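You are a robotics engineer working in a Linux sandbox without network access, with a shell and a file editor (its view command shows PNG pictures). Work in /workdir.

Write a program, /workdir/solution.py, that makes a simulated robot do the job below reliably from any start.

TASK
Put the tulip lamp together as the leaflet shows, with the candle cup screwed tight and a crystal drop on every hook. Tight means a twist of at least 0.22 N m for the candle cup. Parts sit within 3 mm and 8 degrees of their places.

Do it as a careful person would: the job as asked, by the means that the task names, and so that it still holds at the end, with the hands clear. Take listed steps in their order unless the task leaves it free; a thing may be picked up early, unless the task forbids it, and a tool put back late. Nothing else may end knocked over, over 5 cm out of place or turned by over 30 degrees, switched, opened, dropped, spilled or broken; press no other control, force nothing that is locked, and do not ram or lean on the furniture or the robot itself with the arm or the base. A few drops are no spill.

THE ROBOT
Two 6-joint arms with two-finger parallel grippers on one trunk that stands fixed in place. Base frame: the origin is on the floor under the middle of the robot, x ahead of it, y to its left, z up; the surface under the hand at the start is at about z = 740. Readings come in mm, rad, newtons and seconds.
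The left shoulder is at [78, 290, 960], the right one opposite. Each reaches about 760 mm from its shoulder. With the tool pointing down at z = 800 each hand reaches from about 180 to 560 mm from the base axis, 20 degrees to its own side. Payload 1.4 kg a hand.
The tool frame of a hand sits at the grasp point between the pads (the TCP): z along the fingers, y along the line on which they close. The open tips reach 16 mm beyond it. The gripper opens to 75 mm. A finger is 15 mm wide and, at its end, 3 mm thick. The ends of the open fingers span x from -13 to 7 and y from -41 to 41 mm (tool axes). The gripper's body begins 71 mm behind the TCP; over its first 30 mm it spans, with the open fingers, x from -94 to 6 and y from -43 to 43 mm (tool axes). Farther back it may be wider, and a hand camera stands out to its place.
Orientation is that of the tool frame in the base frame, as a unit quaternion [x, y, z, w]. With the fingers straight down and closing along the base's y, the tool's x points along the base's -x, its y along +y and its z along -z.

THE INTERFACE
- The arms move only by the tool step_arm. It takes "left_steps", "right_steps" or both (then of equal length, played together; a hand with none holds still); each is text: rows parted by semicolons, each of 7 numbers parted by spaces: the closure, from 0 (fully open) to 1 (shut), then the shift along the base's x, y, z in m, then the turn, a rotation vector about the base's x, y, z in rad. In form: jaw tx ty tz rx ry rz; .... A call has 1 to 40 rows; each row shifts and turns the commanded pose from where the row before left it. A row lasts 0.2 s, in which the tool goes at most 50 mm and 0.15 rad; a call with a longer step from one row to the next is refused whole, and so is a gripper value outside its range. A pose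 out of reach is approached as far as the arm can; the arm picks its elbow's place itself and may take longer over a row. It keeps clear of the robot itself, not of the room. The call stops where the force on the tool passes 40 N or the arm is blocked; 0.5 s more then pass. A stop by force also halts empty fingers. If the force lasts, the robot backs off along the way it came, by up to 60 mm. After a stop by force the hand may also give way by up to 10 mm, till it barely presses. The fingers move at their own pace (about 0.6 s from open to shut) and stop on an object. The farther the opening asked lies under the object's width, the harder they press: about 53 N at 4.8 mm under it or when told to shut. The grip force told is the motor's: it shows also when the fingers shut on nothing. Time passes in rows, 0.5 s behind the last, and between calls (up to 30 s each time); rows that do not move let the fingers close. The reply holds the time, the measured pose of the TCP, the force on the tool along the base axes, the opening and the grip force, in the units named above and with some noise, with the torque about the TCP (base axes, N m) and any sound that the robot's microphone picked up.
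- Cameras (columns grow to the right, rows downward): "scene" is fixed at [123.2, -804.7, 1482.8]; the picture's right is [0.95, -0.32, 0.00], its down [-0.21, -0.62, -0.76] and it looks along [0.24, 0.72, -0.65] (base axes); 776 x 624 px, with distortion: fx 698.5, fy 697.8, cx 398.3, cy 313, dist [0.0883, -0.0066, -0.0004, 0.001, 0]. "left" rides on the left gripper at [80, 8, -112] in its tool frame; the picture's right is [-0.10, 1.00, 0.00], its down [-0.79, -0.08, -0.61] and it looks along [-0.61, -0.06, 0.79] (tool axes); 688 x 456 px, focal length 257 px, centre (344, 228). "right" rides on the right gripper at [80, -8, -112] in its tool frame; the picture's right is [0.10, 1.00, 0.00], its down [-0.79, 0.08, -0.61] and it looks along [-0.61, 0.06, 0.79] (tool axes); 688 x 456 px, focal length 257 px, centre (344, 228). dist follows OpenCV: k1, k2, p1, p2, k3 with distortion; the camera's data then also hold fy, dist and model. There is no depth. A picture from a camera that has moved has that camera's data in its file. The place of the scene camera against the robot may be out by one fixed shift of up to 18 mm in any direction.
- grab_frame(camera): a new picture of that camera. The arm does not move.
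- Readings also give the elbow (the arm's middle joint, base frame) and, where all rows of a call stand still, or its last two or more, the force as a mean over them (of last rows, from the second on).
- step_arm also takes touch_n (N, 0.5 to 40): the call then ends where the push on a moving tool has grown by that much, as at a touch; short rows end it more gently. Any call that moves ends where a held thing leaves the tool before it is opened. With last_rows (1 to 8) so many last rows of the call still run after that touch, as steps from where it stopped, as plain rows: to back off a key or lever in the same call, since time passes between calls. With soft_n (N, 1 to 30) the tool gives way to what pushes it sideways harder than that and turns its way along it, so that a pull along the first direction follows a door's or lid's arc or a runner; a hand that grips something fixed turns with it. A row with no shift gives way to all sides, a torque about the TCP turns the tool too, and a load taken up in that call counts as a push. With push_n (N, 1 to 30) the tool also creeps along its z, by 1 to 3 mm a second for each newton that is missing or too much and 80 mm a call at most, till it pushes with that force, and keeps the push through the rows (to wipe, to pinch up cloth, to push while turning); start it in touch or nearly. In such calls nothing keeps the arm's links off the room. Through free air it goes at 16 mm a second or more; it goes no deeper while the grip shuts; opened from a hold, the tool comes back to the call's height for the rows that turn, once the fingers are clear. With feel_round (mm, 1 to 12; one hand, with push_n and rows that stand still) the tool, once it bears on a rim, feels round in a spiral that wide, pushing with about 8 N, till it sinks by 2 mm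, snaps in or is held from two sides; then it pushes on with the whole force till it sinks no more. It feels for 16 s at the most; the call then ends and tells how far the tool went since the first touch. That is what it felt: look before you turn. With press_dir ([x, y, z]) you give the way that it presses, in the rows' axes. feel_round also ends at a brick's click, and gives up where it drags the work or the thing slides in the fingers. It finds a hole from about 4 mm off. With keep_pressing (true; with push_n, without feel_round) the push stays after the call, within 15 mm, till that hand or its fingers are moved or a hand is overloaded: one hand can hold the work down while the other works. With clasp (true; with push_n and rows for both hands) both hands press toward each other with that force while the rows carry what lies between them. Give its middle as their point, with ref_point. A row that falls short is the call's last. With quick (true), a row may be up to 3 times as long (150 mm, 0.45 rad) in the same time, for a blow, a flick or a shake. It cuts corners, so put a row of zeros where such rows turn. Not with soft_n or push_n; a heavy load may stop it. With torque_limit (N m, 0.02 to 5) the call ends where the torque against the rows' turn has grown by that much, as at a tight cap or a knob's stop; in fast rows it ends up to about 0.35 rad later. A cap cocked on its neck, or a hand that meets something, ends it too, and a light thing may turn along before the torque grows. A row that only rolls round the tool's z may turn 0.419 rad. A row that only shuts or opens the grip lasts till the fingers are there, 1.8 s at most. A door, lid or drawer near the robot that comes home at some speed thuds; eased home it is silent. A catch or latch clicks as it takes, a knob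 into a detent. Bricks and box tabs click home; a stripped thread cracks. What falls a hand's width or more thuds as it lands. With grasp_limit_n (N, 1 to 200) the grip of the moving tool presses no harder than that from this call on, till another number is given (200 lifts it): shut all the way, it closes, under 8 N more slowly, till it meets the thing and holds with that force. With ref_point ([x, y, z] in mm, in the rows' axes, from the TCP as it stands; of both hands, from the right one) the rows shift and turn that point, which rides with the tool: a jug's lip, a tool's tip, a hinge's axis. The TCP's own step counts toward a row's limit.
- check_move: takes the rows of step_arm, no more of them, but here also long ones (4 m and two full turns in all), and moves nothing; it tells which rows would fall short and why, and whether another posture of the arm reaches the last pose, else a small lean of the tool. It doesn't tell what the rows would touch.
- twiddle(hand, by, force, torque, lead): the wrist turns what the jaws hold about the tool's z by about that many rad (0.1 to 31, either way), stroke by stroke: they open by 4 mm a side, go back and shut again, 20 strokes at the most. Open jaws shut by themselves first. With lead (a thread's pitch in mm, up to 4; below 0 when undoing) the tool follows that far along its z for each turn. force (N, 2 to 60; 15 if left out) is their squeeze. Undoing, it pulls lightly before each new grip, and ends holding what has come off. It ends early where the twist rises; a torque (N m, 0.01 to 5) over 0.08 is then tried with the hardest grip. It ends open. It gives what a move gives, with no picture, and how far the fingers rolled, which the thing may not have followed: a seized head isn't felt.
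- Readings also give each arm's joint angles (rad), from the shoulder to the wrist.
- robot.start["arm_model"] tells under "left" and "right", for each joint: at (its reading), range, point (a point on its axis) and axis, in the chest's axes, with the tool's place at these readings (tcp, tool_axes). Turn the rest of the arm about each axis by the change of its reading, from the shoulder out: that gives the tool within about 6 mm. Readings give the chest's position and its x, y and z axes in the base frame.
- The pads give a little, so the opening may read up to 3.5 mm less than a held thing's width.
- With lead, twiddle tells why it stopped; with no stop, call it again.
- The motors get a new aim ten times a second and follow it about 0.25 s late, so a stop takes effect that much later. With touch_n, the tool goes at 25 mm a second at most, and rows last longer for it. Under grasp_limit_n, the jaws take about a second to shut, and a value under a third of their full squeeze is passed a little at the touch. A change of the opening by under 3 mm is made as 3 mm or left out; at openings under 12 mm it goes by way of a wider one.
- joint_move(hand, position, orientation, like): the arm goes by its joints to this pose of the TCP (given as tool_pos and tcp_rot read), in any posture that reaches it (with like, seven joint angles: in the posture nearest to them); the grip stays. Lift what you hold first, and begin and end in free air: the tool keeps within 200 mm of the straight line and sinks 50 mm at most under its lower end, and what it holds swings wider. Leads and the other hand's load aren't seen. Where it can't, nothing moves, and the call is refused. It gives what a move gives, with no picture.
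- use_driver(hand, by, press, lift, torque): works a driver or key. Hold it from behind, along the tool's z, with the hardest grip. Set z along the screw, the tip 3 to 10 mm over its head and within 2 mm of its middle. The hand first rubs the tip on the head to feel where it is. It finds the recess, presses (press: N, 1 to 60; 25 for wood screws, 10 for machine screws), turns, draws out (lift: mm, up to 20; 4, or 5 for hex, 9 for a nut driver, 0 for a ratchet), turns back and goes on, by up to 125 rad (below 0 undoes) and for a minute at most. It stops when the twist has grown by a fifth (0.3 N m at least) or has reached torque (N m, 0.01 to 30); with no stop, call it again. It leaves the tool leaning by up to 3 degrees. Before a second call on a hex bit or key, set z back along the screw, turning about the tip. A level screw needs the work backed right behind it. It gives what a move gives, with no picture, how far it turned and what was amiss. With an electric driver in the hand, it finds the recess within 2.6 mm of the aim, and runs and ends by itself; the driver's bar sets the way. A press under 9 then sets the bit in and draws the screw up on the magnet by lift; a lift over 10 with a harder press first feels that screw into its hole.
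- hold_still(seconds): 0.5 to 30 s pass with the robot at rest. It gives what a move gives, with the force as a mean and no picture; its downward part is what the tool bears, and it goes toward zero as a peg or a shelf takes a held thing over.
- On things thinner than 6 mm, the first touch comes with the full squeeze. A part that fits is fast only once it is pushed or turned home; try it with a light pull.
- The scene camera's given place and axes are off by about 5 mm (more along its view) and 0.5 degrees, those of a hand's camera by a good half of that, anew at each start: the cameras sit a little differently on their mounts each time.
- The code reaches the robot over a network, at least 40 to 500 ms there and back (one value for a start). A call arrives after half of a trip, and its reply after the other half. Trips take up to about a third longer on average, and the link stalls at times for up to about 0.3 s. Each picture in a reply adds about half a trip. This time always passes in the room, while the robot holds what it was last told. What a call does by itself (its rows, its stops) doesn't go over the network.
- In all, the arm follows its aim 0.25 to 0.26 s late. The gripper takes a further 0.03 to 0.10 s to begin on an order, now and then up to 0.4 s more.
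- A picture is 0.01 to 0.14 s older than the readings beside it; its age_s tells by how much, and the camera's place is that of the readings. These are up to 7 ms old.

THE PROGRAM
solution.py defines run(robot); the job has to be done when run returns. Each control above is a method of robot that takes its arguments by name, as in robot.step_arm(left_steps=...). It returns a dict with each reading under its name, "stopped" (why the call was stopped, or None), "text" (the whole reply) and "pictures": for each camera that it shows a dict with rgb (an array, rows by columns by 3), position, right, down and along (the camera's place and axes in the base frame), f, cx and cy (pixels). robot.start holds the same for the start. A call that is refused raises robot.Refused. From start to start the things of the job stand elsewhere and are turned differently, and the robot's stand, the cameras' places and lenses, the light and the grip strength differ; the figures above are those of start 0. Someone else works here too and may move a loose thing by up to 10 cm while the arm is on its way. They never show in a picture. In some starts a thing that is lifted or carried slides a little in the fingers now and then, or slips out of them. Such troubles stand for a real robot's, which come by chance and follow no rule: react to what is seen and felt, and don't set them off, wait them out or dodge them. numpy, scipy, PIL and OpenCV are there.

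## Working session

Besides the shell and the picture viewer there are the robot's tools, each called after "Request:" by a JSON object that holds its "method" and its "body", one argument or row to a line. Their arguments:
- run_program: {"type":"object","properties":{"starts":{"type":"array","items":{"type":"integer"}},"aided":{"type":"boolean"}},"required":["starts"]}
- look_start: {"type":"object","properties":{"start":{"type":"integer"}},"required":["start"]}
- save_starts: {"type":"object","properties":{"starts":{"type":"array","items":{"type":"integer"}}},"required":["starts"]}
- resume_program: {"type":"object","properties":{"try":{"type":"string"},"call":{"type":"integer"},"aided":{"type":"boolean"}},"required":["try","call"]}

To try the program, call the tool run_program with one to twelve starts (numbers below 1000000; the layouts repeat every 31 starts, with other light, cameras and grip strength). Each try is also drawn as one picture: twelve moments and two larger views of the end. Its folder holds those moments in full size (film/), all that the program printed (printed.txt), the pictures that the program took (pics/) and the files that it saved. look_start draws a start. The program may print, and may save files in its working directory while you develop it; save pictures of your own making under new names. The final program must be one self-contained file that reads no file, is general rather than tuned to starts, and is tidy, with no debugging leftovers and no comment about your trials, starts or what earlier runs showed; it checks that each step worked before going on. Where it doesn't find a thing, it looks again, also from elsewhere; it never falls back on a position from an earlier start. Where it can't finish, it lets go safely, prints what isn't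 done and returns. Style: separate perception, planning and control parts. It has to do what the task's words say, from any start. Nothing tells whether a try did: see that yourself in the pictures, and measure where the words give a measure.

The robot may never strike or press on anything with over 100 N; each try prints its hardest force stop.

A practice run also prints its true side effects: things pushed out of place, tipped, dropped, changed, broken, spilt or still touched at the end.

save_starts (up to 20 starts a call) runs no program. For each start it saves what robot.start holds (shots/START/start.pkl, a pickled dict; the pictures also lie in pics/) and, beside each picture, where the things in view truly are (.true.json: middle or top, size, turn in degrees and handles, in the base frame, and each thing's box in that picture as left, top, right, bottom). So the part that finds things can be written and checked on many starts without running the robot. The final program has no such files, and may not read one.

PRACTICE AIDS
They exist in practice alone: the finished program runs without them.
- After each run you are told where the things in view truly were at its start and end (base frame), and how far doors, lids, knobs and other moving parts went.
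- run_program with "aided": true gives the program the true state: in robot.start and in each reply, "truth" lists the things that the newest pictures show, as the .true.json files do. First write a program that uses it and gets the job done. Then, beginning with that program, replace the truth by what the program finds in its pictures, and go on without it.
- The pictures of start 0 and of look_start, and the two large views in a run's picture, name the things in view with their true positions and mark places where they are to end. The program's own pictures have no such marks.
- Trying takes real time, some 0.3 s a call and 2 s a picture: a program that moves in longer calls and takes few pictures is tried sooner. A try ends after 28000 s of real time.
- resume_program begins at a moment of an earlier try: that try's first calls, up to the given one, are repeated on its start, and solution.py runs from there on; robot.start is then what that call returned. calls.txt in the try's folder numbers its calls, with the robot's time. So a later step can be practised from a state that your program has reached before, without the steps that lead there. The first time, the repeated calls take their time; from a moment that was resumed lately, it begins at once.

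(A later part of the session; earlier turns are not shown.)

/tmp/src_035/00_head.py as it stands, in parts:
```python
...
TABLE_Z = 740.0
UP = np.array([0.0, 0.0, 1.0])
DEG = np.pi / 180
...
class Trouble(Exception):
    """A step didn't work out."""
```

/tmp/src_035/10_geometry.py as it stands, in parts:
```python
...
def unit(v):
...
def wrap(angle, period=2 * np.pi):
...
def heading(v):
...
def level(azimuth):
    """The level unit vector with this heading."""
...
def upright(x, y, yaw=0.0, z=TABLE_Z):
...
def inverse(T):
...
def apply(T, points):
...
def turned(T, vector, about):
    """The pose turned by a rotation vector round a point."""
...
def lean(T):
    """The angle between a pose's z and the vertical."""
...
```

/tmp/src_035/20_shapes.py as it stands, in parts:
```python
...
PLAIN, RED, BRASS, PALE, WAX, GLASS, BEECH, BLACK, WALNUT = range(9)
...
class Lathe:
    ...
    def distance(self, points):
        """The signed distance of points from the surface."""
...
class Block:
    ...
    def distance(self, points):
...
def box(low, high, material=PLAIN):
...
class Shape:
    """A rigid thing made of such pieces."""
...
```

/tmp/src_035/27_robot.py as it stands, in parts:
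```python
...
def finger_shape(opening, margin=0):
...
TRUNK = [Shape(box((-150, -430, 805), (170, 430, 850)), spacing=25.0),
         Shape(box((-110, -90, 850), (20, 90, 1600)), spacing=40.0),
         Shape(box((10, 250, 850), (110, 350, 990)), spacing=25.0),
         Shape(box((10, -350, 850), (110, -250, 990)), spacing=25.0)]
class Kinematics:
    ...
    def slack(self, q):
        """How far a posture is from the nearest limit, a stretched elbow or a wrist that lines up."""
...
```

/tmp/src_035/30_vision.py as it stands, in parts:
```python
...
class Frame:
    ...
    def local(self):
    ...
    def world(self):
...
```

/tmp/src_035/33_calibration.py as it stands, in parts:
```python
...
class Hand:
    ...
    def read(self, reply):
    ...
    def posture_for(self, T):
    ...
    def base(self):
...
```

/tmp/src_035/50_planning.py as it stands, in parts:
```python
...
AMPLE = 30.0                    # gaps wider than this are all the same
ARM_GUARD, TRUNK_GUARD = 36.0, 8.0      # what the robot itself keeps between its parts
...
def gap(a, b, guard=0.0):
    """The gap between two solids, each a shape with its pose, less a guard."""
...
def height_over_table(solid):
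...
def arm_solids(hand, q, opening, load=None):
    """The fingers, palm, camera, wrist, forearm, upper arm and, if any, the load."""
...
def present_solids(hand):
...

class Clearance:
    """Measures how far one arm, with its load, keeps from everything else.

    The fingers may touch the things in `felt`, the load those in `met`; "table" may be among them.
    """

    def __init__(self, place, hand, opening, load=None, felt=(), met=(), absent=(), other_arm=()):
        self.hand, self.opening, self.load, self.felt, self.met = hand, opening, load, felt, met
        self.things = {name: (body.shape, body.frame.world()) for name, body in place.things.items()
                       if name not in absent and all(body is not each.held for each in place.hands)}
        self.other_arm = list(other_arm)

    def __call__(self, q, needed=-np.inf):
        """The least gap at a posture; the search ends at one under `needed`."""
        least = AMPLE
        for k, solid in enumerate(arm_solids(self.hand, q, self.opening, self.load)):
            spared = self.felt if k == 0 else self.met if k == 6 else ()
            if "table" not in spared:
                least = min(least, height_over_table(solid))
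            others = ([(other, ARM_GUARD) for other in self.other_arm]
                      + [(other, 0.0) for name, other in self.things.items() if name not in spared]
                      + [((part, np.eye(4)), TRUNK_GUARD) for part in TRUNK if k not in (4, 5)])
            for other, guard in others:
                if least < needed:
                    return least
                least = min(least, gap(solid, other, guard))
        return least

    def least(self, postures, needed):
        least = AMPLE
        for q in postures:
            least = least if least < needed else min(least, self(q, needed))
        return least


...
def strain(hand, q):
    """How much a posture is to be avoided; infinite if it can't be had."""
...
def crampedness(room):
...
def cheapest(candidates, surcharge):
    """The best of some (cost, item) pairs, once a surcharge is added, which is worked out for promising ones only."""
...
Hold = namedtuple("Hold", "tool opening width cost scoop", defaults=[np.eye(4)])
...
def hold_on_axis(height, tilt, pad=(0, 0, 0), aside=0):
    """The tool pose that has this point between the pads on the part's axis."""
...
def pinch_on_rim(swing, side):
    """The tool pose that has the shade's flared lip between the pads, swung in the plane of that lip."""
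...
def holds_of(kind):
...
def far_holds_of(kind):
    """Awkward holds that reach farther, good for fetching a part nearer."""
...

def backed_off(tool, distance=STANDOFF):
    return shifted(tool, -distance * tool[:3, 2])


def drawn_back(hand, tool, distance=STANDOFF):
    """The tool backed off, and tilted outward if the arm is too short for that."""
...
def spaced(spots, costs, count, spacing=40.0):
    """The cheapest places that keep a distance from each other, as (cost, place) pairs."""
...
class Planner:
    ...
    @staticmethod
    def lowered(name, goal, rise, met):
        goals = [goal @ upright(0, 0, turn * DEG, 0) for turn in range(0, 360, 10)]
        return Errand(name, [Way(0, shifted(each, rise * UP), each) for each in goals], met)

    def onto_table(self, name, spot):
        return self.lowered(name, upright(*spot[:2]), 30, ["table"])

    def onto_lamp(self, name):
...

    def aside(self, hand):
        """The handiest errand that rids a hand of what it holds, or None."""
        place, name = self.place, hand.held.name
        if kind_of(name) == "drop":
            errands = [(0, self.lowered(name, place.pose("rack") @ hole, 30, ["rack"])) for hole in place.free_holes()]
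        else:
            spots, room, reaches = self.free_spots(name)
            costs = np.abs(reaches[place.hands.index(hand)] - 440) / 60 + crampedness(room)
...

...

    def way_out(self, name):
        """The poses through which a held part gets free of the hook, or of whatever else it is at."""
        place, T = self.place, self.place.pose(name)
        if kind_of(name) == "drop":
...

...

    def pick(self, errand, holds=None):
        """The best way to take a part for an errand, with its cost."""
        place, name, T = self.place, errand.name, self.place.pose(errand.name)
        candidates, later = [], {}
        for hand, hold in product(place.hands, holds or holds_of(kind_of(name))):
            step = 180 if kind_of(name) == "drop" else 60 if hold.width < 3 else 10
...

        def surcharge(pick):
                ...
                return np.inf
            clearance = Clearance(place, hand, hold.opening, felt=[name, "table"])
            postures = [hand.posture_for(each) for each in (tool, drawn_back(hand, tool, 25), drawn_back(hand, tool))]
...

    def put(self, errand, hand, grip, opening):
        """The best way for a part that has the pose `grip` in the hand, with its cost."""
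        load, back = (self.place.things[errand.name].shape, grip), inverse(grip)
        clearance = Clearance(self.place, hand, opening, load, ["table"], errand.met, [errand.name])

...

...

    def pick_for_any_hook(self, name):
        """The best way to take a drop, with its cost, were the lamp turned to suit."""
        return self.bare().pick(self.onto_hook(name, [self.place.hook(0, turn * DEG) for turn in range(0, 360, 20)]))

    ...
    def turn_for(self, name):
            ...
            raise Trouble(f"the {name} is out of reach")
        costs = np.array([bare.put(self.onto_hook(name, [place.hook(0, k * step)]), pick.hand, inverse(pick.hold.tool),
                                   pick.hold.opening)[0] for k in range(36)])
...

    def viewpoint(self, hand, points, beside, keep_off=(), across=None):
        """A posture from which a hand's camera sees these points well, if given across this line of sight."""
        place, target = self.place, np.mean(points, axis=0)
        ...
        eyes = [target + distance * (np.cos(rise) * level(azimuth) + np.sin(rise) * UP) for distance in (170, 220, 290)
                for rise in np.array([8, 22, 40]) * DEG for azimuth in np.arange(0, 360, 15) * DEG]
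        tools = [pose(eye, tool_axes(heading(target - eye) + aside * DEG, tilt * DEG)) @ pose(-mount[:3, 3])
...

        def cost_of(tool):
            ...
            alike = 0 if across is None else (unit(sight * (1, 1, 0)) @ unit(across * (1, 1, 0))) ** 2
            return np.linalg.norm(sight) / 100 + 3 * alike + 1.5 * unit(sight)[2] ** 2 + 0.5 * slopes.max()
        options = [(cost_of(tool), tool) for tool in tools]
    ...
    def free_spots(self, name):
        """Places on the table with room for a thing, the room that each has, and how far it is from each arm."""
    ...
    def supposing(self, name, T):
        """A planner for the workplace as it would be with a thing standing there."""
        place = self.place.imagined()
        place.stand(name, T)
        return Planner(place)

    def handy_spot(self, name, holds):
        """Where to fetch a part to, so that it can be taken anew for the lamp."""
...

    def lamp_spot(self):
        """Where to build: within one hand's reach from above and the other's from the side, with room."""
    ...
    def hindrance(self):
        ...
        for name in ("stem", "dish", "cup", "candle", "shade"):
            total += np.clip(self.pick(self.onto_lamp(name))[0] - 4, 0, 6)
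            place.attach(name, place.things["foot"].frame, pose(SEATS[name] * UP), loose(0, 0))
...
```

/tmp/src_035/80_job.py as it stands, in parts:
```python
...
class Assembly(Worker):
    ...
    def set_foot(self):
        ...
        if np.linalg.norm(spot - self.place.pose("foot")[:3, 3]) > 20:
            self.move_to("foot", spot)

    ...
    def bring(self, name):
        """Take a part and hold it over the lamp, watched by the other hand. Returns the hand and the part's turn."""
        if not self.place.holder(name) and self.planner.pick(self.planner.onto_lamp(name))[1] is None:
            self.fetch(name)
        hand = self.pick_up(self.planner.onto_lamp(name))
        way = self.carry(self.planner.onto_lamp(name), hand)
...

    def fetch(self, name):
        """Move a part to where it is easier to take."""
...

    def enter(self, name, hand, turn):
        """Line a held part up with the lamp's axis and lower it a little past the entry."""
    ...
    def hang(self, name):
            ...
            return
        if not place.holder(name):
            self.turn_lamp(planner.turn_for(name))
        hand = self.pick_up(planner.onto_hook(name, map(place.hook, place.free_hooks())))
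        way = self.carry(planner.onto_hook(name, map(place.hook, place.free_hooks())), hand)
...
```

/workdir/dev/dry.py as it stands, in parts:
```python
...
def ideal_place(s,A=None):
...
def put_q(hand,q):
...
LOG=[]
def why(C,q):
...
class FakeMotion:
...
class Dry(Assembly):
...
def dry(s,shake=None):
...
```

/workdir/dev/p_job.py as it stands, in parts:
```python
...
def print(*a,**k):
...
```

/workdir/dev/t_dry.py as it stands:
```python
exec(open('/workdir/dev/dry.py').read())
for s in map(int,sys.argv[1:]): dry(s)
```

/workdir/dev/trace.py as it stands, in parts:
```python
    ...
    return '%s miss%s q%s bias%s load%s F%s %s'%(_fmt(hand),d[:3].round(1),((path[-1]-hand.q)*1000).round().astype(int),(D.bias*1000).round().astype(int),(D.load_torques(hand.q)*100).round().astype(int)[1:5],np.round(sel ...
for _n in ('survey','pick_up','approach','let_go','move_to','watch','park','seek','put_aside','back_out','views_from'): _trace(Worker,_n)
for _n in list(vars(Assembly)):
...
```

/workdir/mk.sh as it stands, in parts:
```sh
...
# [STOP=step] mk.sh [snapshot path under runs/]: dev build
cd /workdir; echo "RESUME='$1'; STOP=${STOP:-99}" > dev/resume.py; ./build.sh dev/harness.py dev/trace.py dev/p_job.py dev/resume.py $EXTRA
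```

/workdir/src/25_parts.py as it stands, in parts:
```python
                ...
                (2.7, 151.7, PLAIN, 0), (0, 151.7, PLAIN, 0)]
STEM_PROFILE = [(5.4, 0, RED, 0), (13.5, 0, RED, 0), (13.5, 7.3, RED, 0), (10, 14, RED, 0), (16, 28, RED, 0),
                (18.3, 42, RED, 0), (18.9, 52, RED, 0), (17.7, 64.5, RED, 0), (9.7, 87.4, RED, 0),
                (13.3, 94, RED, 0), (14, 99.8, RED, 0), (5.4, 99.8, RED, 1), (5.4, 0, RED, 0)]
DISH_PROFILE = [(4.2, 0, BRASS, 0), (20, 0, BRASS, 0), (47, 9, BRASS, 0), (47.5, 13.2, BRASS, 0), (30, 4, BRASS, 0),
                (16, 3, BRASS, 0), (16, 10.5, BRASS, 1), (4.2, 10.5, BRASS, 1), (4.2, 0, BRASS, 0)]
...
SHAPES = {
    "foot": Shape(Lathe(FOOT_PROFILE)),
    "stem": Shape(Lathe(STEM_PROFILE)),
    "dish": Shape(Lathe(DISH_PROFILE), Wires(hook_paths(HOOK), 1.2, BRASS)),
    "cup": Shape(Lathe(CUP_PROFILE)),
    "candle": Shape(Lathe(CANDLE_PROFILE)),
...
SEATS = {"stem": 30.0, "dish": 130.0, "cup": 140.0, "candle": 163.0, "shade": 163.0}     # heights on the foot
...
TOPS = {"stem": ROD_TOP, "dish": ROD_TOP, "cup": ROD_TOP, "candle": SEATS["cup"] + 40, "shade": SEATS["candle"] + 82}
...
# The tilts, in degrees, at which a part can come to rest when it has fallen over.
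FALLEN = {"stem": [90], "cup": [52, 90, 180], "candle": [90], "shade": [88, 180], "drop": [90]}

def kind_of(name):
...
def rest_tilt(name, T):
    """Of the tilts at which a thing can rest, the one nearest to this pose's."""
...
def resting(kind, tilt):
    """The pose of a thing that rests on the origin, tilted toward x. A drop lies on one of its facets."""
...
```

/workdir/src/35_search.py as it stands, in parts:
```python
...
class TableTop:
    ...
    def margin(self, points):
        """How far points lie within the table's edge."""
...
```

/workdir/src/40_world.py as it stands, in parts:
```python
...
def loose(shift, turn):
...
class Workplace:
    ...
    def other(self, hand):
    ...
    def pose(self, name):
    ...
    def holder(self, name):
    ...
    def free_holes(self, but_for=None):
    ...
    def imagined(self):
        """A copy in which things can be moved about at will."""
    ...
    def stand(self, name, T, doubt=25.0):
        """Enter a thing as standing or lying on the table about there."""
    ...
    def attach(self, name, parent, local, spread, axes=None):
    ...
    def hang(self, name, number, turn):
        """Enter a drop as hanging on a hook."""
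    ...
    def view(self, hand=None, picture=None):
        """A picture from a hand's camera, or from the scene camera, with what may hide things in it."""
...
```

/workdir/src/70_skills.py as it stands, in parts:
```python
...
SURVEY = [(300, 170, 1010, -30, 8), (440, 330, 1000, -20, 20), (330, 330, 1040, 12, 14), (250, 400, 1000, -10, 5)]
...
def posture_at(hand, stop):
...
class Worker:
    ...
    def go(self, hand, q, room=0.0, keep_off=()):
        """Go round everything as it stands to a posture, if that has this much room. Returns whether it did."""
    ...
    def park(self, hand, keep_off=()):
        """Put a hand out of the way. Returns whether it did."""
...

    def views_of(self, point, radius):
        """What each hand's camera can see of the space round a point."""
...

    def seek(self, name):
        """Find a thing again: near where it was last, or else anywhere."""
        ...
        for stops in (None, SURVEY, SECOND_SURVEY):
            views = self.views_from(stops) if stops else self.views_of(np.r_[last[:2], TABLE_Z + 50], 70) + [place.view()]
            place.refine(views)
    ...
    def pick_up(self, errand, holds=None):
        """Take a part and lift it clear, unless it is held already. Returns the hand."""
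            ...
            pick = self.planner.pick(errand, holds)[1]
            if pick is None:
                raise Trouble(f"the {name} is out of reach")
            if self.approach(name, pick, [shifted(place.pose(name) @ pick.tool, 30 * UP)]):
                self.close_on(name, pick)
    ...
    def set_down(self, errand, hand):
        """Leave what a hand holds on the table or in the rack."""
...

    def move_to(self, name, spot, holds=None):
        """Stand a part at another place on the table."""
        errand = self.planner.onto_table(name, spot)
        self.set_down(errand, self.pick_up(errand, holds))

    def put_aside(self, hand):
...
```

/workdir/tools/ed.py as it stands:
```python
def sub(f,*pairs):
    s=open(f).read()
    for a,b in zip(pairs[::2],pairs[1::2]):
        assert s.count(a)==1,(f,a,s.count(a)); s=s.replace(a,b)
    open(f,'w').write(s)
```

View /workdir/view/m.png

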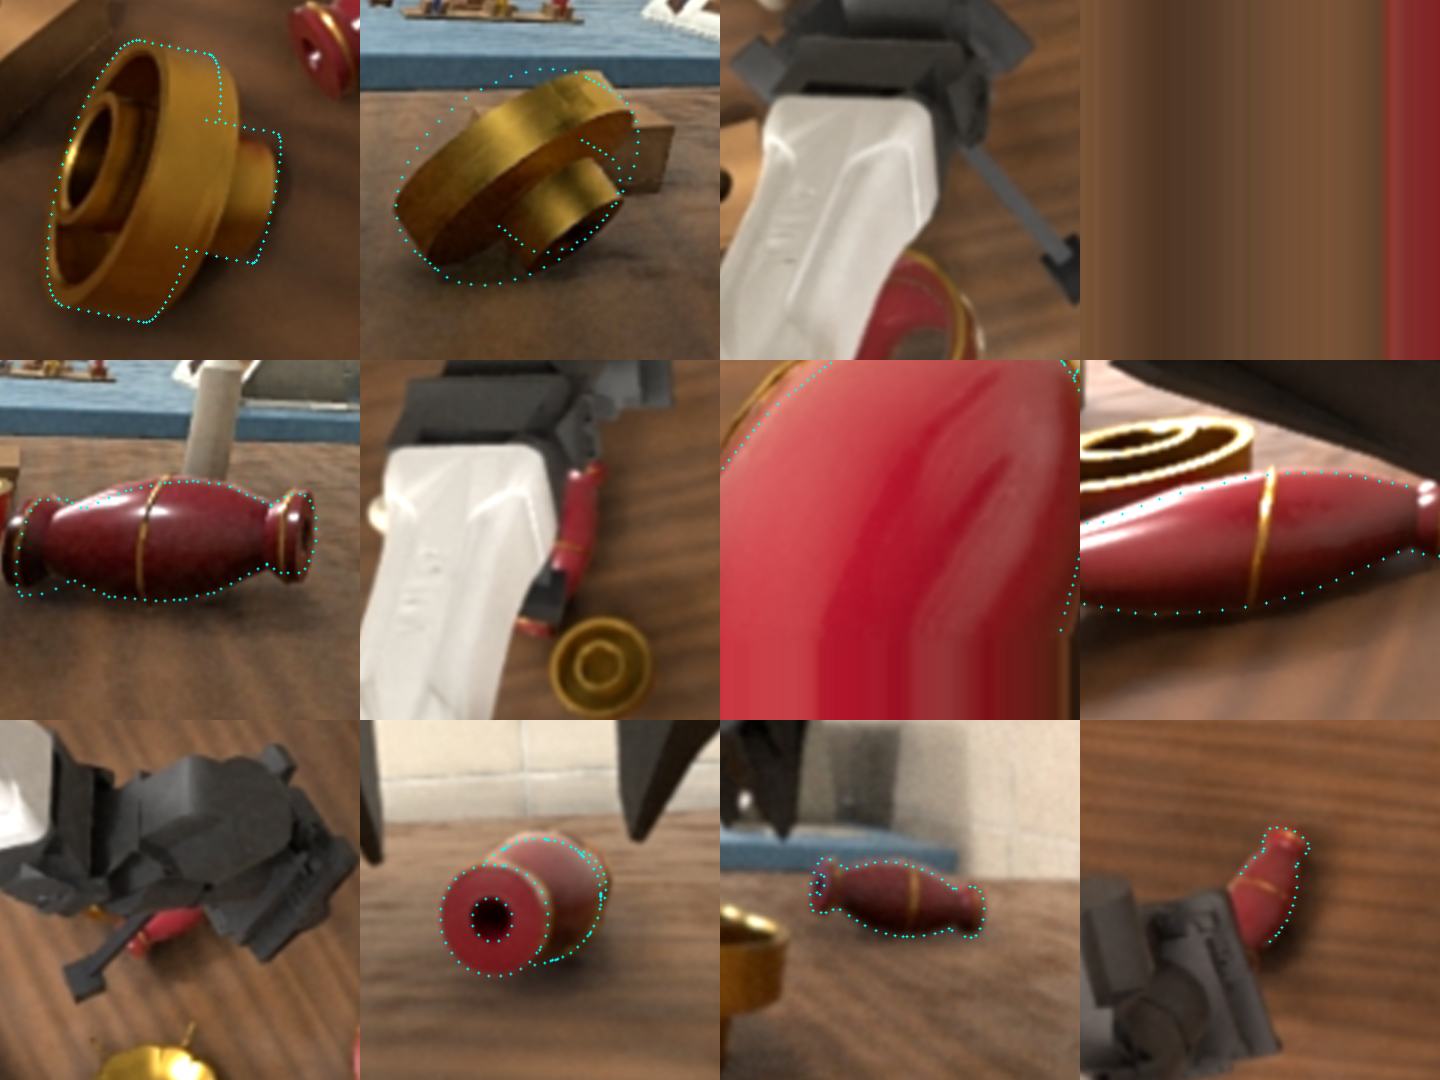

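```bash
cd /workdir && python3 - <<'E'
import sys; sys.path.insert(0,'tools')
from ed import sub
s=open('src/25_parts.py').read()
a=s.index('STEM_PROFILE ='); b=s.index('DISH_PROFILE =')
s=s[:a]+'''STEM_HALF = [(5.4, 0), (13.6, 0), (13.6, 6.5), (9.8, 13.2), (15.6, 27.5), (18.2, 39)]
STEM_PROFILE = ([(r, z, RED, 0) for r, z in STEM_HALF + [(19, 50)]]
                + [(r, 100 - z, RED, r < 6) for r, z in STEM_HALF[::-1]] + [(5.4, 0, RED, 0)])
'''+s[b:]
open('src/25_parts.py','w').write(s)
s=open('src/50_planning.py').read()
a=s.index('class Clearance:'); b=s.index('    def least(self, postures')
s=s[:a]+'''class Clearance:
    """Measures how far one arm, with its load, keeps from everything else.

    The fingers may touch the things in `felt`, the load those in `met`; both may brush those in `grazed`.
    """

    def __init__(self, place, hand, opening, load=None, felt=(), met=(), grazed=(), absent=(), other_arm=()):
        self.hand, self.opening, self.load = hand, opening, load
        self.felt, self.met, self.grazed, self.other_arm = felt, met, grazed, list(other_arm)
        self.things = {name: (body.shape, body.frame.world()) for name, body in place.things.items()
                       if name not in absent and all(body is not each.held for each in place.hands)}

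    def gaps(self, q):
        for k, solid in enumerate(arm_solids(self.hand, q, self.opening, self.load)):
            for name in ["table", *self.things]:
                if name not in (self.felt if k == 0 else self.met if k == 6 else ()):
                    width = height_over_table(solid) if name == "table" else gap(solid, self.things[name])
                    if width < -2 or k not in (0, 6) or name not in self.grazed:
                        yield width
            yield from (gap(solid, other, ARM_GUARD) for other in self.other_arm)
            yield from (gap(solid, (part, np.eye(4)), TRUNK_GUARD) for part in TRUNK if k not in (4, 5))

    def __call__(self, q, needed=-np.inf):
        """The least gap at a posture; the search ends at one under `needed`."""
        least = AMPLE
        for width in self.gaps(q):
            least = min(least, width)
            if least < needed:
                break
        return least

'''+s[b:]
a=s.index('    def aside(self, hand)'); b=s.index('    def way_out(self')
s=s[:a]+'''    def putting_down(self, name, hands, lying):
        """Errands, with their costs, that put a part where one of these hands reaches it well."""
        place, kind = self.place, kind_of(name)
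        spots, room, reaches = self.free_spots(name)
        reach = np.min([reaches[place.hands.index(hand)] for hand in hands], axis=0)
        spots = spaced(spots, np.abs(reach - 410) / 60 + crampedness(room), 10)
        if kind == "drop":
            errands = [(0, self.lowered(name, place.pose("rack") @ hole, 30, ["rack"])) for hole in place.free_holes()]
        else:
            errands = [(cost, self.onto_table(name, spot)) for cost, spot in spots]
        return errands + [(cost + 3, self.lowered(name, upright(*spot[:2], turn * DEG) @ resting(kind, tilt), 30))
                          for tilt in FALLEN.get(kind, [])[:lying] for cost, spot in spots[:4] for turn in range(0, 360, 45)]

    def aside(self, hand):
        """The handiest errand that rids a hand of what it holds, or None."""
        return cheapest(self.putting_down(hand.held.name, [hand], True),
                        lambda errand: self.put(errand, hand, hand.held.frame.local(), hand.hold.opening)[0])[1]

    def fetching(self, name, holds):
        """The errand that brings a part to where it is best taken anew for the lamp, or None."""
        fallen = rest_tilt(name, self.place.pose(name)) > 0

        def surcharge(errand):
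            cost = self.pick(errand, holds)[0]
            if cost < np.inf:
                cost += min(self.supposing(name, errand.ways[0].goal).pick_to_fit(name)[0], 30 if fallen else np.inf)
            return max(cost - 9, 0)
        return cheapest(self.putting_down(name, self.place.hands, fallen), surcharge)[1]

    def rise_to_clear(self, name):
        """How far to lift a part so that it is free of the table, the rack or the lamp."""
        T = self.place.pose(name)
        offset = (T - self.place.pose("foot"))[:3, 3]
        if name in TOPS and np.hypot(*offset[:2]) < 25:
            return max(TOPS[name] + 18 - offset[2], 1)
        return np.clip(37 - height_over_table((self.place.things[name].shape, T)), 1, 32) + 15 * (lean(T) > 1)

'''+s[b:]
a=s.index('    def handy_spot(self'); b=s.index('    def lamp_spot(self')
s=s[:a]+s[b:]
open('src/50_planning.py','w').write(s)
sub('src/50_planning.py',
'''def backed_off(tool''','''def fallen_holds_of(kind):
    """Holds for a part that has fallen over."""
    height, pad, openings, width = {"stem": (56, 6, [56], 37.5), "cup": (28, 7, [72], 55), "candle": (45, 9.5, [36], 20),
                                    "shade": (9, 4, [64], 44), "drop": (35, 10.5, [27, 21], 14.5)}[kind]
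    tilts = {"cup": range(-135, 136, 15), "shade": (-135, -120, -105, -90, -75, 120, 135, 150)}.get(
        kind, (-120, -90, -60, -45, 55, 65, 75, 90, 120, 135))
    holds = [Hold(hold_on_axis(height, tilt, (0, 0, pad), aside), opening, width, 0.5 + 3 / (opening - width))
             for tilt in tilts for opening in openings for aside in ((22.5, -22.5, 67.5, -67.5) if kind == "drop" else (0,))]
    return holds + [Hold(pinch_on_rim(swing, side), 26, 5, 0.5 * (swing / 30) ** 2)
                    for swing in (0, 20, 40, 58, -25) for side in (1, -1) if kind == "shade"]


def backed_off(tool''',
'''    def lowered(name, goal, rise, met):''','''    def lowered(name, goal, rise, met=()):''',
'''upright(*spot[:2]), 30, ["table"])''','''upright(*spot[:2]), 30)''',
'''    def pick(self, errand, holds=None):''','''    def holds_for(self, name):
        return (fallen_holds_of if rest_tilt(name, self.place.pose(name)) else holds_of)(kind_of(name))

    def pick(self, errand, holds=None):''',
'''        candidates, later = [], {}
        for hand, hold in product(place.hands, holds or holds_of(kind_of(name))):''','''        candidates, later, grazed = [], {}, ["table"] + ["rack"] * (rest_tilt(name, T) > 0)
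        for hand, hold in product(place.hands, holds or self.holds_for(name)):''',
'''felt=[name, "table"])''','''felt=[name], grazed=grazed)''',
'''load, ["table"], errand.met, [errand.name])''','''load, met=errand.met, grazed=["table"], absent=[errand.name])''',
'''    def pick_for_any_hook(self, name):
        """The best way to take a drop, with its cost, were the lamp turned to suit."""
''','''    def pick_to_fit(self, name):
        """The best way to take a part for the lamp, with its cost, were the lamp turned to suit."""
        if kind_of(name) != "drop":
            return self.pick(self.onto_lamp(name))
''',
'''        """A planner for the workplace as it would be with a thing standing there."""
        place = self.place.imagined()
        place.stand(name, T)''','''        """A planner for the workplace as it would be with a thing resting there."""
        place = self.place.imagined()
        place.attach(name, None, T, loose(0, 0))''',
'''np.clip(self.pick(self.onto_lamp(name))[0] - 4, 0, 6)''','''np.clip(self.pick_to_fit(name)[0] - 4, 0, 6)''',
'''    def viewpoint(self, hand, points, beside, keep_off=(), across=None):
        """A posture from which a hand's camera sees these points well, if given across this line of sight."""''',
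'''    def viewpoint(self, hand, points, beside, keep_off=(), across=None, slope=0.0):
        """A posture from which a hand's camera sees these points well: looking down by `slope`, across a line of sight."""''',
'''for rise in np.array([8, 22, 40]) * DEG''','''for rise in slope + np.array([8, 22, 40]) * DEG''',
'''1.5 * unit(sight)[2] ** 2''','''1.5 * (unit(sight)[2] + 1.5 * slope) ** 2''')
s=open('src/50_planning.py').read().replace('pick_for_any_hook','pick_to_fit'); open('src/50_planning.py','w').write(s)
s=open('src/70_skills.py').read()
a=s.index('    def views_of(self'); b=s.index('    def seek(self')
s=s[:a]+'''    def views_of(self, point):
        """What the cameras see, at one time, of the table round a point."""
        place = self.place
        points = np.r_[point[:2], TABLE_Z + 30] + 100 * np.array([level(k * np.pi / 2) for k in range(4)] + [0 * UP])
        unknown = [(Shape(box((-150, -150, 0), (150, 150, 50)), spacing=40.0), upright(*point[:2]))]
        for hand in place.hands:
            q = self.planner.viewpoint(hand, points, present_solids(place.other(hand)), unknown, slope=25 * DEG)
            if q is None or not self.go(hand, q):
                self.park(hand)
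        return [place.view(hand) for hand in place.hands] + [place.view()]

'''+s[b:]
open('src/70_skills.py','w').write(s)
sub('src/70_skills.py','''self.views_of(np.r_[last[:2], TABLE_Z + 50], 70) + [place.view()]''','''self.views_of(last)''',
'''    def move_to(self, name, spot, holds=None):
        """Stand a part at another place on the table."""
        errand = self.planner.onto_table(name, spot)
        self.set_down(errand, self.pick_up(errand, holds))
''','''    def make_handy(self, name):
        """If a part can't be taken for the lamp as it is, put it down nearer, upright or turned."""
        for _ in range(3):
            if self.place.holder(name) or self.planner.pick_to_fit(name)[1]:
                return
            holds = self.planner.holds_for(name) + far_holds_of(name)
            errand = self.planner.fetching(name, holds)
            if errand is None:
                break
            self.set_down(errand, self.pick_up(errand, holds))
        raise Trouble(f"the {name} is out of reach")
''')
s=open('src/80_job.py').read()
a=s.index('    def fetch(self'); b=s.index('    def enter(self')
s=s[:a]+s[b:]
open('src/80_job.py','w').write(s)
sub('src/80_job.py','''            self.move_to("foot", spot)''','''            errand = self.planner.onto_table("foot", spot)
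            self.set_down(errand, self.pick_up(errand))''',
'''        if not self.place.holder(name) and self.planner.pick(self.planner.onto_lamp(name))[1] is None:
            self.fetch(name)
''','''        self.make_handy(name)
''',
'''        if not place.holder(name):
            self.turn_lamp''','''        if not place.holder(name):
            self.make_handy(name)
            self.turn_lamp''')
sub('src/50_planning.py','''        if pick is None:
            raise Trouble(f"the {name} is out of reach")
        costs = np.array''','''        costs = np.array''')
sub('dev/trace.py',"'let_go','move_to',","'let_go','make_handy','set_down',")
E
cat dev/dry.py | cut -c1-200; cat tools/dry
```

```text
"dry runs of the planning: ideal arms, true things"
exec(open('/workdir/dev/off.py').read())
import traceback,os
class FakeRobot:
    def __init__(s,start): s.start=start
    class Refused(Exception): pass
def ideal_place(s,A=None):
    S=pickle.load(open(f'/workdir/shots/{s}/start.pkl','rb')); A=(A or Assembly)(FakeRobot(S)); W=A.place
    cache=f'/workdir/dev/cache_{s}.pkl'; T=truth_of(s); D={k:t for k,t in T if k!='drop'}
    if not os.path.exists(cache):
        V=[W.view(h,S['pictures'][h.name]) for h in W.hands]+[W.view(None,S['pictures']['scene'])]
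        W.table=TableTop(V)
        for k,t in D.items(): W.stand(k,t)
        for k in ('leaflet','block'):
            if k not in D and W.search(k,V): D[k]=W.pose(k)
        pickle.dump((W.table.sides,D),open(cache,'wb'))
    sides,D=pickle.load(open(cache,'rb')); W.table=TableTop.__new__(TableTop); W.things={}
    near=min(min(apply(t,SHAPES[k].cloud)[:,0].min() for k,t in D.items())-15,400)
    W.table.sides=np.array([[-1,0,max(near,170)],[1,0,-near-700],[0,1,-600],[0,-1,-600]],float)
    if 'leaflet' not in D or np.linalg.norm(D['leaflet'][:2,3]-(D['rack'][0,3]+290,-330))>220: D['leaflet']=upright(max(D['rack'][0,3],D['foot'][0,3]-60 if D['foot'][1,3]<-150 else 0)+260,-330,0)
    for k,t in D.items(): W.stand(k,t)
    W.enter_drops(); return A
def put_q(hand,q):
    hand.q=np.array(q); hand.frame.parent=Frame(np.eye(4),hand.PLAY,ToolFrame(hand.calibration,hand.q))
LOG=[]
def why(C,q):
    out=[]
    for k,sol in enumerate(arm_solids(C.hand,q,C.opening,C.load)):
        sp=C.felt if k==0 else C.met if k==6 else (); p='finger palm stalk wrist fore upper load'.split()[k]
        if 'table' not in sp: out.append((height_over_table(sol),p,'table'))
        out+=[(gap(sol,o,ARM_GUARD),p,'arm%d'%(j%6)) for j,o in enumerate(C.other_arm)]+[(gap(sol,o),p,n) for n,o in C.things.items() if n not in sp]+[(gap(sol,(t,np.eye(4)),TRUNK_GUARD),p,'trunk%d'%j
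    return '%.0f,%s,%s'%min(out)
class FakeMotion:
    def __init__(s,A): s.A=A; s.robot=A.place.robot; s.t=0; s.n=0; s.k=0
    def follow(s,hand,path,speed=200.,free=True,**k):
        W=s.A.place; s.n+=1; s.t+=len(timed(hand.kinematics,[hand.q]+list(path),speed))*.2+1.2
        if speed<140:
            near=[n for n,b in W.things.items() if b is not hand.held and gap((finger_shape(round(hand.opening)),hand.tool_at(path[-1])),(b.shape,b.frame.world()))<12 or gap((finger_shape(round(hand.o
            C=Clearance(W,hand,hand.opening,None,felt=near+['table'],other_arm=present_solids(W.other(hand))); g=min(C(q) for q in path[::2]+path[-1:])
            if g<1.5: LOG.append('!%s:%s'%(traceback.extract_stack()[-3].name[:5],why(C,min(path[::2]+path[-1:],key=C))))
        put_q(hand,path[-1])
    def jaws(s,hand,opening,force=200): hand.opening=opening; s.t+=1.5
    def twist(s,hand): s.k+=1; return 0.05 if s.k<4 else 1.0
    def __getattr__(s,n): return lambda *a,**k:None
class Sure(dict):
    def __missing__(s,k): return Support(100,100)
Hand.grips=lambda h:(setattr(h,'opening',h.hold.width),True)[1]
class Dry(Assembly):
    def look(s,*h,**k): return Sure()
    def trim(s,*a,**k): return True
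    def release_cup(s,hand,by):
        s.motion.jaws(hand,hand.hold.opening); s.place.stand('foot',s.place.pose('foot')@upright(0,0,by,0)); return 0
    def close_on(s,name,pick):
        z=np.array(pick.hold.tool)
        LOG.append('%s:%s%.0f%s'%(name[:2],pick.hand.name[0].upper(),180-lean(z)/DEG,('/%.0f'%(heading(z[:,2])/DEG) if 'drop' in name else '')+('*' if pick.hold.cost>=2 and 'drop' not in name else '')
        return super().close_on(name,pick)
    def carry(s,errand,hand):
        w=super().carry(errand,hand)
        if w.cost: LOG[-1]+='+%.1f'%w.cost
        return w
    def turn_lamp(s,a):
        if a: LOG.append('T%.0f'%(a/DEG))
        super().turn_lamp(a)
    def get_round_cup(s,a):
        r=super().get_round_cup(a)
        if r[2]<a-.2 or a>3.3: LOG.append('(%s%.0f %.0f)'%(r[0].name[0].upper(),180-lean(r[0].hold.tool)/DEG,r[2]/DEG))
        return r
def dry(s,shake=None):
    A=ideal_place(s,Dry); A.motion=FakeMotion(A); LOG.clear(); t=time.process_time(); W=A.place
    for h in W.hands: h.opening=0; put_q(h,posture_at(h,SURVEY[-1]))
    try:
        for words,f,name in list_from(A.steps()):
            if shake: shake(A,words,name)
            f()
            if name=='foot': LOG.append('@%d,%d %.0fc'%(*W.pose('foot')[:2,3],time.process_time()-t))
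        A.leave()
    except Trouble as e: LOG.append('FAIL '+str(e))
    except Exception: LOG.append(traceback.format_exc()[-400:].replace('\n',' '))
    print(s,' '.join(LOG).replace('dr:R55/0','D').replace('dr:R55/-0','D'),'%.0fs %.0fc'%(A.motion.t,time.process_time()-t),flush=True); return A
def list_from(g):
    next(g); return g
#!/bin/bash
# dry layouts...: two processes
cd /workdir; a=(); b=(); k=0; for s in "$@"; do if ((k++%2)); then b+=($s); else a+=($s); fi; done
OMP_NUM_THREADS=1 python3 dev/${T:-t_dry}.py ${a[@]} > /tmp/a.txt 2>&1 & OMP_NUM_THREADS=1 python3 dev/${T:-t_dry}.py ${b[@]} > /tmp/b.txt 2>&1; wait; sort -n -s -k1,1 /tmp/a.txt /tmp/b.txt
```

```bash
cd /workdir && python3 - <<'E'
import sys; sys.path.insert(0,'tools')
from ed import sub
sub('src/70_skills.py','''            holds = self.planner.holds_for(name) + far_holds_of(name)
''','''            holds = self.planner.holds_for(name, far=True)
''')
sub('src/50_planning.py','''    def holds_for(self, name):
        return (fallen_holds_of if rest_tilt(name, self.place.pose(name)) else holds_of)(kind_of(name))
''','''    def holds_for(self, name, far=False):
        kind = kind_of(name)
        return fallen_holds_of(kind) if rest_tilt(name, self.place.pose(name)) else holds_of(kind) + far_holds_of(kind) * far
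''')
sub('dev/dry.py',"felt=near+['table']","felt=near,grazed=['table','rack']")
E
cat > dev/t_dryfall.py <<'E'
exec(open('/workdir/dev/dry.py').read())
def _sd(s,errand,hand,f=Dry.set_down):
    f(s,errand,hand); T=s.place.pose(errand.name); LOG.append('>%d@%d,%d'%(rest_tilt(errand.name,T),*T[:2,3]))
Dry.set_down=_sd
for s in map(int,sys.argv[1:]):
    dice=np.random.default_rng(s+int(os.environ.get('SEED',0))); A0=ideal_place(s,Dry); spot=A0.planner.lamp_spot()
    for name in os.environ.get('P','stem,cup,drop 2,candle,shade').split(','):
        A=ideal_place(s,Dry); A.motion=FakeMotion(A); W=A.place; LOG.clear(); W.stand('foot',upright(*spot[:2])); kind=kind_of(name)
        for h in W.hands: h.opening=0; put_q(h,posture_at(h,SURVEY[-1]))
        for n in ('stem','dish','cup','drop','candle','shade'):
            if n==kind: break
            if n=='drop':
                for k in range(6): W.hang(f'drop {k+1}',k,0)
            else: W.attach(n,W.things['foot'].frame,pose(SEATS[n]*UP),loose(0,0))
        if kind=='drop':
            for k in (0,2,3): W.hang(f'drop {k+1}',k,0)
        T0=W.pose(name); tilt=FALLEN[kind][0] if dice.uniform()<0.8 else FALLEN[kind][-1]
        while True:
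            az=dice.uniform(0,6.28); p=T0[:3,3]+dice.uniform(30,110)*level(az); yaw=az+dice.normal(0,1)
            on=kind=='drop' and SHAPES['rack'].distance(apply(inverse(W.pose('rack')),p+UP*5)[None])[0]<-4.9
            T=upright(p[0],p[1],yaw,TABLE_Z+28*on)@resting(kind,tilt)@upright(0,0,dice.integers(4)*45*DEG,0)
            if all(gap((SHAPES[kind],T),(b.shape,b.frame.world()))>(-1 if on and n=='rack' else 2) for n,b in W.things.items() if n!=name) and W.table.margin(p)>20: break
        W.stand(name,T); t=time.process_time(); hand=min(W.hands,key=lambda h:np.linalg.norm((h.base()-p)[:2]))
        head='%d %-6s t%d%s r%.0f h%.0f:'%(s,name,tilt,'R'*int(on),np.linalg.norm((hand.base()-p)[:2]),wrap(yaw-heading(p-hand.base()))/DEG)
        try: (A.hang if kind=='drop' else A.fit)(name)
        except Trouble as e: LOG.append('FAIL '+str(e))
        except Exception: LOG.append(traceback.format_exc()[-500:].replace('\n',' '))
        print(head,' '.join(LOG),'%.0fc'%(time.process_time()-t),flush=True)
E
time T=t_dryfall tools/dry 0 7 27 29 3 10
```

```text
0 stem   t90 r207 h117: st:L60 2c
0 cup    t180 r339 h-151: FAIL the cup is out of reach 40c
0 drop 2 t90R r325 h151: dr:R60/-113+0.5 4c
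0 candle t90 r268 h17: ca:L75 2c
0 shade  t88 r463 h-118: sh:L46 4c
3 stem   t90 r646 h73: FAIL the stem is out of reach 14c
3 cup    t52 r419 h6: cu:L75 3c
3 drop 2 t90 r416 h-43: FAIL the drop 2 is out of reach 5c
3 candle t90 r610 h-91: FAIL the candle is out of reach 18c
3 shade  t88 r561 h138: sh:L31 3c
7 stem   t90 r675 h-70: FAIL the stem is out of reach 13c
7 cup    t180 r503 h-15: FAIL the cup is out of reach 25c
7 drop 2 t90 r319 h98: dr:R75/-68+0.5 10c
7 candle t90 r435 h130: ca:L90 >90@336,-88 ca:R75 12c
7 shade  t88 r310 h12: FAIL the shade is out of reach 32c
10 stem   t90 r695 h100: FAIL the stem is out of reach 10c
10 cup    t52 r460 h-50: cu:L60 4c
10 drop 2 t90R r437 h-58: dr:R75/22 4c
10 candle t90 r327 h62: ca:L65 3c
10 shade  t88 r453 h168: sh:L31 3c
27 stem   t90 r402 h64: st:L65 2c
27 cup    t52 r347 h-9: cu:L75 3c
27 drop 2 t90 r422 h-4: dr:L120/68 >90@433,284 dr:L75/68 8c
27 candle t90 r286 h11: ca:L90 2c
27 shade  t88 r677 h-59: sh:L75 >88@470,224 sh:L34 14c
29 stem   t90 r457 h161: FAIL the stem is out of reach 12c
29 cup    t52 r488 h-82: cu:L90 4c
29 drop 2 t90R r404 h72: dr:R120/68 >90@399,94 dr:L75/68+0.5 12c
29 candle t90 r340 h-109: ca:L75 2c
29 shade  t88 r543 h-130: sh:R31 4c
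real	3m17.982s
user	6m1.598s
sys	0m0.200s
```

```bash
cd /workdir && python3 - <<'E'
import sys; sys.path.insert(0,'tools')
from ed import sub
s=open('src/50_planning.py').read()
a=s.index('def fallen_holds_of'); b=s.index('def backed_off')
s=s[:a]+'''def fallen_holds_of(kind):
    """Holds for a part that has fallen over. Narrow, shallow ones let the hand lean sideways."""
    height, width, fits = {"stem": (56, 37.5, [(58, 6), (46, 11.5)]), "candle": (45, 20, [(36, 9.5), (27, 12)]),
                           "cup": (28, 55, [(72, 7)]), "shade": (9, 44, [(64, 4)]),
                           "drop": (35, 14.5, [(27, 10.5), (21, 11.5)])}[kind]
    tilts = {"cup": range(-150, 151, 15), "shade": (-150, -135, -120, -105, -90, -75, 120, 135, 150)}.get(
        kind, (-120, -90, -60, -40, 55, 65, 75, 90, 120, 140))
    asides = (22.5, -22.5, 67.5, -67.5) if kind == "drop" else (0,)
    holds = [Hold(hold_on_axis(height, tilt, (0, 0, depth), aside), opening, width, 12 / (opening - width))
             for (opening, depth), tilt, aside in product(fits, tilts, asides)]
    return holds + [Hold(pinch_on_rim(swing, side), 26, 5, 0.5 * (swing / 30) ** 2)
                    for swing in (0, 20, 40, 58, -25) for side in (1, -1) if kind == "shade"]


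'''+s[b:]
open('src/50_planning.py','w').write(s)
sub('dev/t_dryfall.py',"LOG.append('FAIL '+str(e))","LOG.append('FAIL '+str(e)+' '+reasons(A,name))",
"for s in map(int","""def reasons(A,name):
    from collections import Counter
    W=A.place; T=W.pose(name); c=Counter()
    for hand,hold in product(W.hands,A.planner.holds_for(name)):
        for turn in range(0,360,180 if 'drop' in name else 10):
            tool=T@upright(0,0,turn*DEG,0)@hold.tool; q=hand.posture_for(tool)
            if strain(hand,q)==np.inf or height_over_table((finger_shape(hold.opening),tool))<-2: continue
            qs=[q,hand.posture_for(drawn_back(hand,tool,25)),hand.posture_for(drawn_back(hand,tool))]
            if min(hand.kinematics.slack(x) for x in qs)<.03: c['back']+=1; continue
            C=Clearance(W,hand,hold.opening,felt=[name],grazed=['table','rack']); x=min(qs,key=C)
            c['ok' if C(x)>=3 else why(C,x).split(',',1)[1]]+=1
    return str(c.most_common(5))
for s in map(int""")
sub('dev/dry.py',"if 'table' not in sp: out.append","if k not in (0,6) or 'table' not in C.grazed or height_over_table(sol)<-2: out.append")
E
time T=t_dryfall tools/dry 0 7 27 29 3 10 | grep -E "FAIL|stem|!"
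```

```text
0 stem   t90 r207 h117: st:L60 3c
0 cup    t180 r339 h-151: FAIL the cup is out of reach [('stalk,table', 44), ('finger,dish', 25), ('ok', 25), ('stalk,trunk0', 23), ('palm,dish', 17)] 54c
3 stem   t90 r646 h73: st:L120 >90@404,-180 st:R75 13c
3 drop 2 t90 r416 h-43: FAIL the drop 2 is out of reach [('finger,rack', 8)] 6c
7 stem   t90 r675 h-70: FAIL the stem is out of reach [('stalk,table', 1)] 26c
7 cup    t180 r503 h-15: FAIL the cup is out of reach [('stalk,table', 44), ('ok', 23), ('palm,dish', 7), ('stalk,shade', 6), ('palm,candle', 5)] 32c
7 shade  t88 r310 h12: FAIL the shade is out of reach [('stalk,trunk0', 35), ('palm,trunk0', 6), ('wrist,dish', 4), ('finger,trunk0', 2), ('stalk,dish', 2)] 36c
10 stem   t90 r695 h100: FAIL the stem is out of reach [] 22c
27 stem   t90 r402 h64: st:L65 2c
29 stem   t90 r457 h161: st:L60 2c
real	3m33.169s
user	6m29.226s
sys	0m0.114s
```

```bash
cd /workdir && sed -i 's/"cup": \[52, 90, 180\]/"cup": [90, 52, 180]/' src/25_parts.py && W=230 tools/lg 031_start106 400 search | sed -n 14,52p; grep -h "blocked" runs/031_start*/log.txt | cut -c1-420 | head -5
```

```text
  17    26s    1c   follow R miss[ 2.1 -2.  -0.7] q[-3  7 -6 -2  3 -1] F[-1  0 -1] 
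  19    29s    1c   follow R miss[-0.   0.2 -3.3] q[-1  0 13 -9 -1  3] F[-1  1  0] 
  21    31s    1c   follow R miss[-0.1 -0.2 -0.9] q[ 0 -5  7 -7  0 -4] F[0 0 0] 
  23    31s   15c set_foot
  23    31s   15c  turning ('left', 'tilt 0 start 450 stroke 210')
  23    31s   21c  move_to foot [470. 225. 740.]
  23    31s   21c   pick_up foot None
  23    31s   21c    approach foot Pick(right,tilt60,az0) [..1]
  25    57s   21c     follow R miss[ 3.2  1.1 -0.2] q[  3  13 -22   5   4   2] F[-2  0  0] 
  26    57s   21c     look R fo:61/229 le:54/163
  27    60s   21c     follow R miss[0.8 1.1 0.5] q[ 2  0  2 -7  0  1] F[4 0 0] 
  28    60s   21c     look R fo:60/282 le:61/165
  29    62s   21c     follow R miss[1.5 0.9 0.1] q[ 1  6 -9 -2 -3  1] F[-2  0  0] 
  29    62s   21c     trim R 1.06
  31    66s   21c REPLY step_arm stopped in row 10 (right hand): the arm was blocked; the commanded pose is now the measured one | right joints allow a turn about the tool's z of: [2.094, -1.92] stops so far: 1 stopped in row 10 (
  32    67s   21c    follow R miss[13.1  0.2 24.2] q[  1 -16  -4 -67   0   1] F[-3  0 -6] stopped in row 10 (right hand): the arm was blocked; the commanded pose is now the measured one
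  32    67s   21c    !! pick_up the right hand met something
  32    67s   21c   !! move_to the right hand met something
  32    67s   21c  !! set_foot the right hand met something
  32    67s   21c PRINT Trouble: the right hand met something
  32    67s   21c recover foot
  32    67s   21c  back_out
  33    71s   21c REPLY step_arm stopped in row 12 (right hand): the arm was blocked; the commanded pose is now the measured one | right joints allow a turn about the tool's z of: [2.094, -1.92] stops so far: 2 stopped in row 12 (
  34    72s   21c   follow R miss[ 9.4 -0.3 30.3] q[  1 -33  -8 -32   3   0] F[-5 -1 -7] stopped in row 12 (right hand): the arm was blocked; the commanded pose is now the measured one
  34    72s   21c   !! back_out the right hand met something
  34    72s   21c  !! recover the right hand met something
  34    72s   21c PRINT Trouble: the right hand met something
  34    72s   21c recover foot
  34    72s   21c  back_out
  34    72s   21c   !! back_out the right arm can't reach there
  34    72s   21c  !! recover the right arm can't reach there
  34    72s   21c PRINT Trouble: the right arm can't reach there
  34    72s   21c recover foot
  34    72s   21c  back_out
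  34    72s   21c   !! back_out the right arm can't reach there
  34    72s   21c  !! recover the right arm can't reach there
  34    72s   21c PRINT Trouble: the right arm can't reach there
  34    72s   21c PRINT Not done: stand the foot
  34    72s   21c leave
  31    66s   21c REPLY step_arm stopped in row 10 (right hand): the arm was blocked; the commanded pose is now the measured one | right joints allow a turn about the tool's z of: [2.094, -1.92] stops so far: 1 stopped in row 10 (right hand): the arm was blocked; the commanded pose is now the measured one
  32    67s   21c    follow R miss[13.1  0.2 24.2] q[  1 -16  -4 -67   0   1] bias[ 0  8 -6 -2  2  0] load[459 289 115   2] F[-3  0 -6] stopped in row 10 (right hand): the arm was blocked; the commanded pose is now the measured one
  33    71s   21c REPLY step_arm stopped in row 12 (right hand): the arm was blocked; the commanded pose is now the measured one | right joints allow a turn about the tool's z of: [2.094, -1.92] stops so far: 2 stopped in row 12 (right hand): the arm was blocked; the commanded pose is now the measured one
  34    72s   21c   follow R miss[ 9.4 -0.3 30.3] q[  1 -33  -8 -32   3   0] bias[ 0  8 -6 -2  2  0] load[450 277 104   3] F[-5 -1 -7] stopped in row 12 (right hand): the arm was blocked; the commanded pose is now the measured one
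  31    80s   55c REPLY step_arm stopped in row 10 (left hand): the arm was blocked; the commanded pose is now the measured one | left joints allow a turn about the tool's z of: [2.094, -1.92] stops so far: 1 stopped in row 10 (left hand): the arm was blocked; the commanded pose is now the measured one
```

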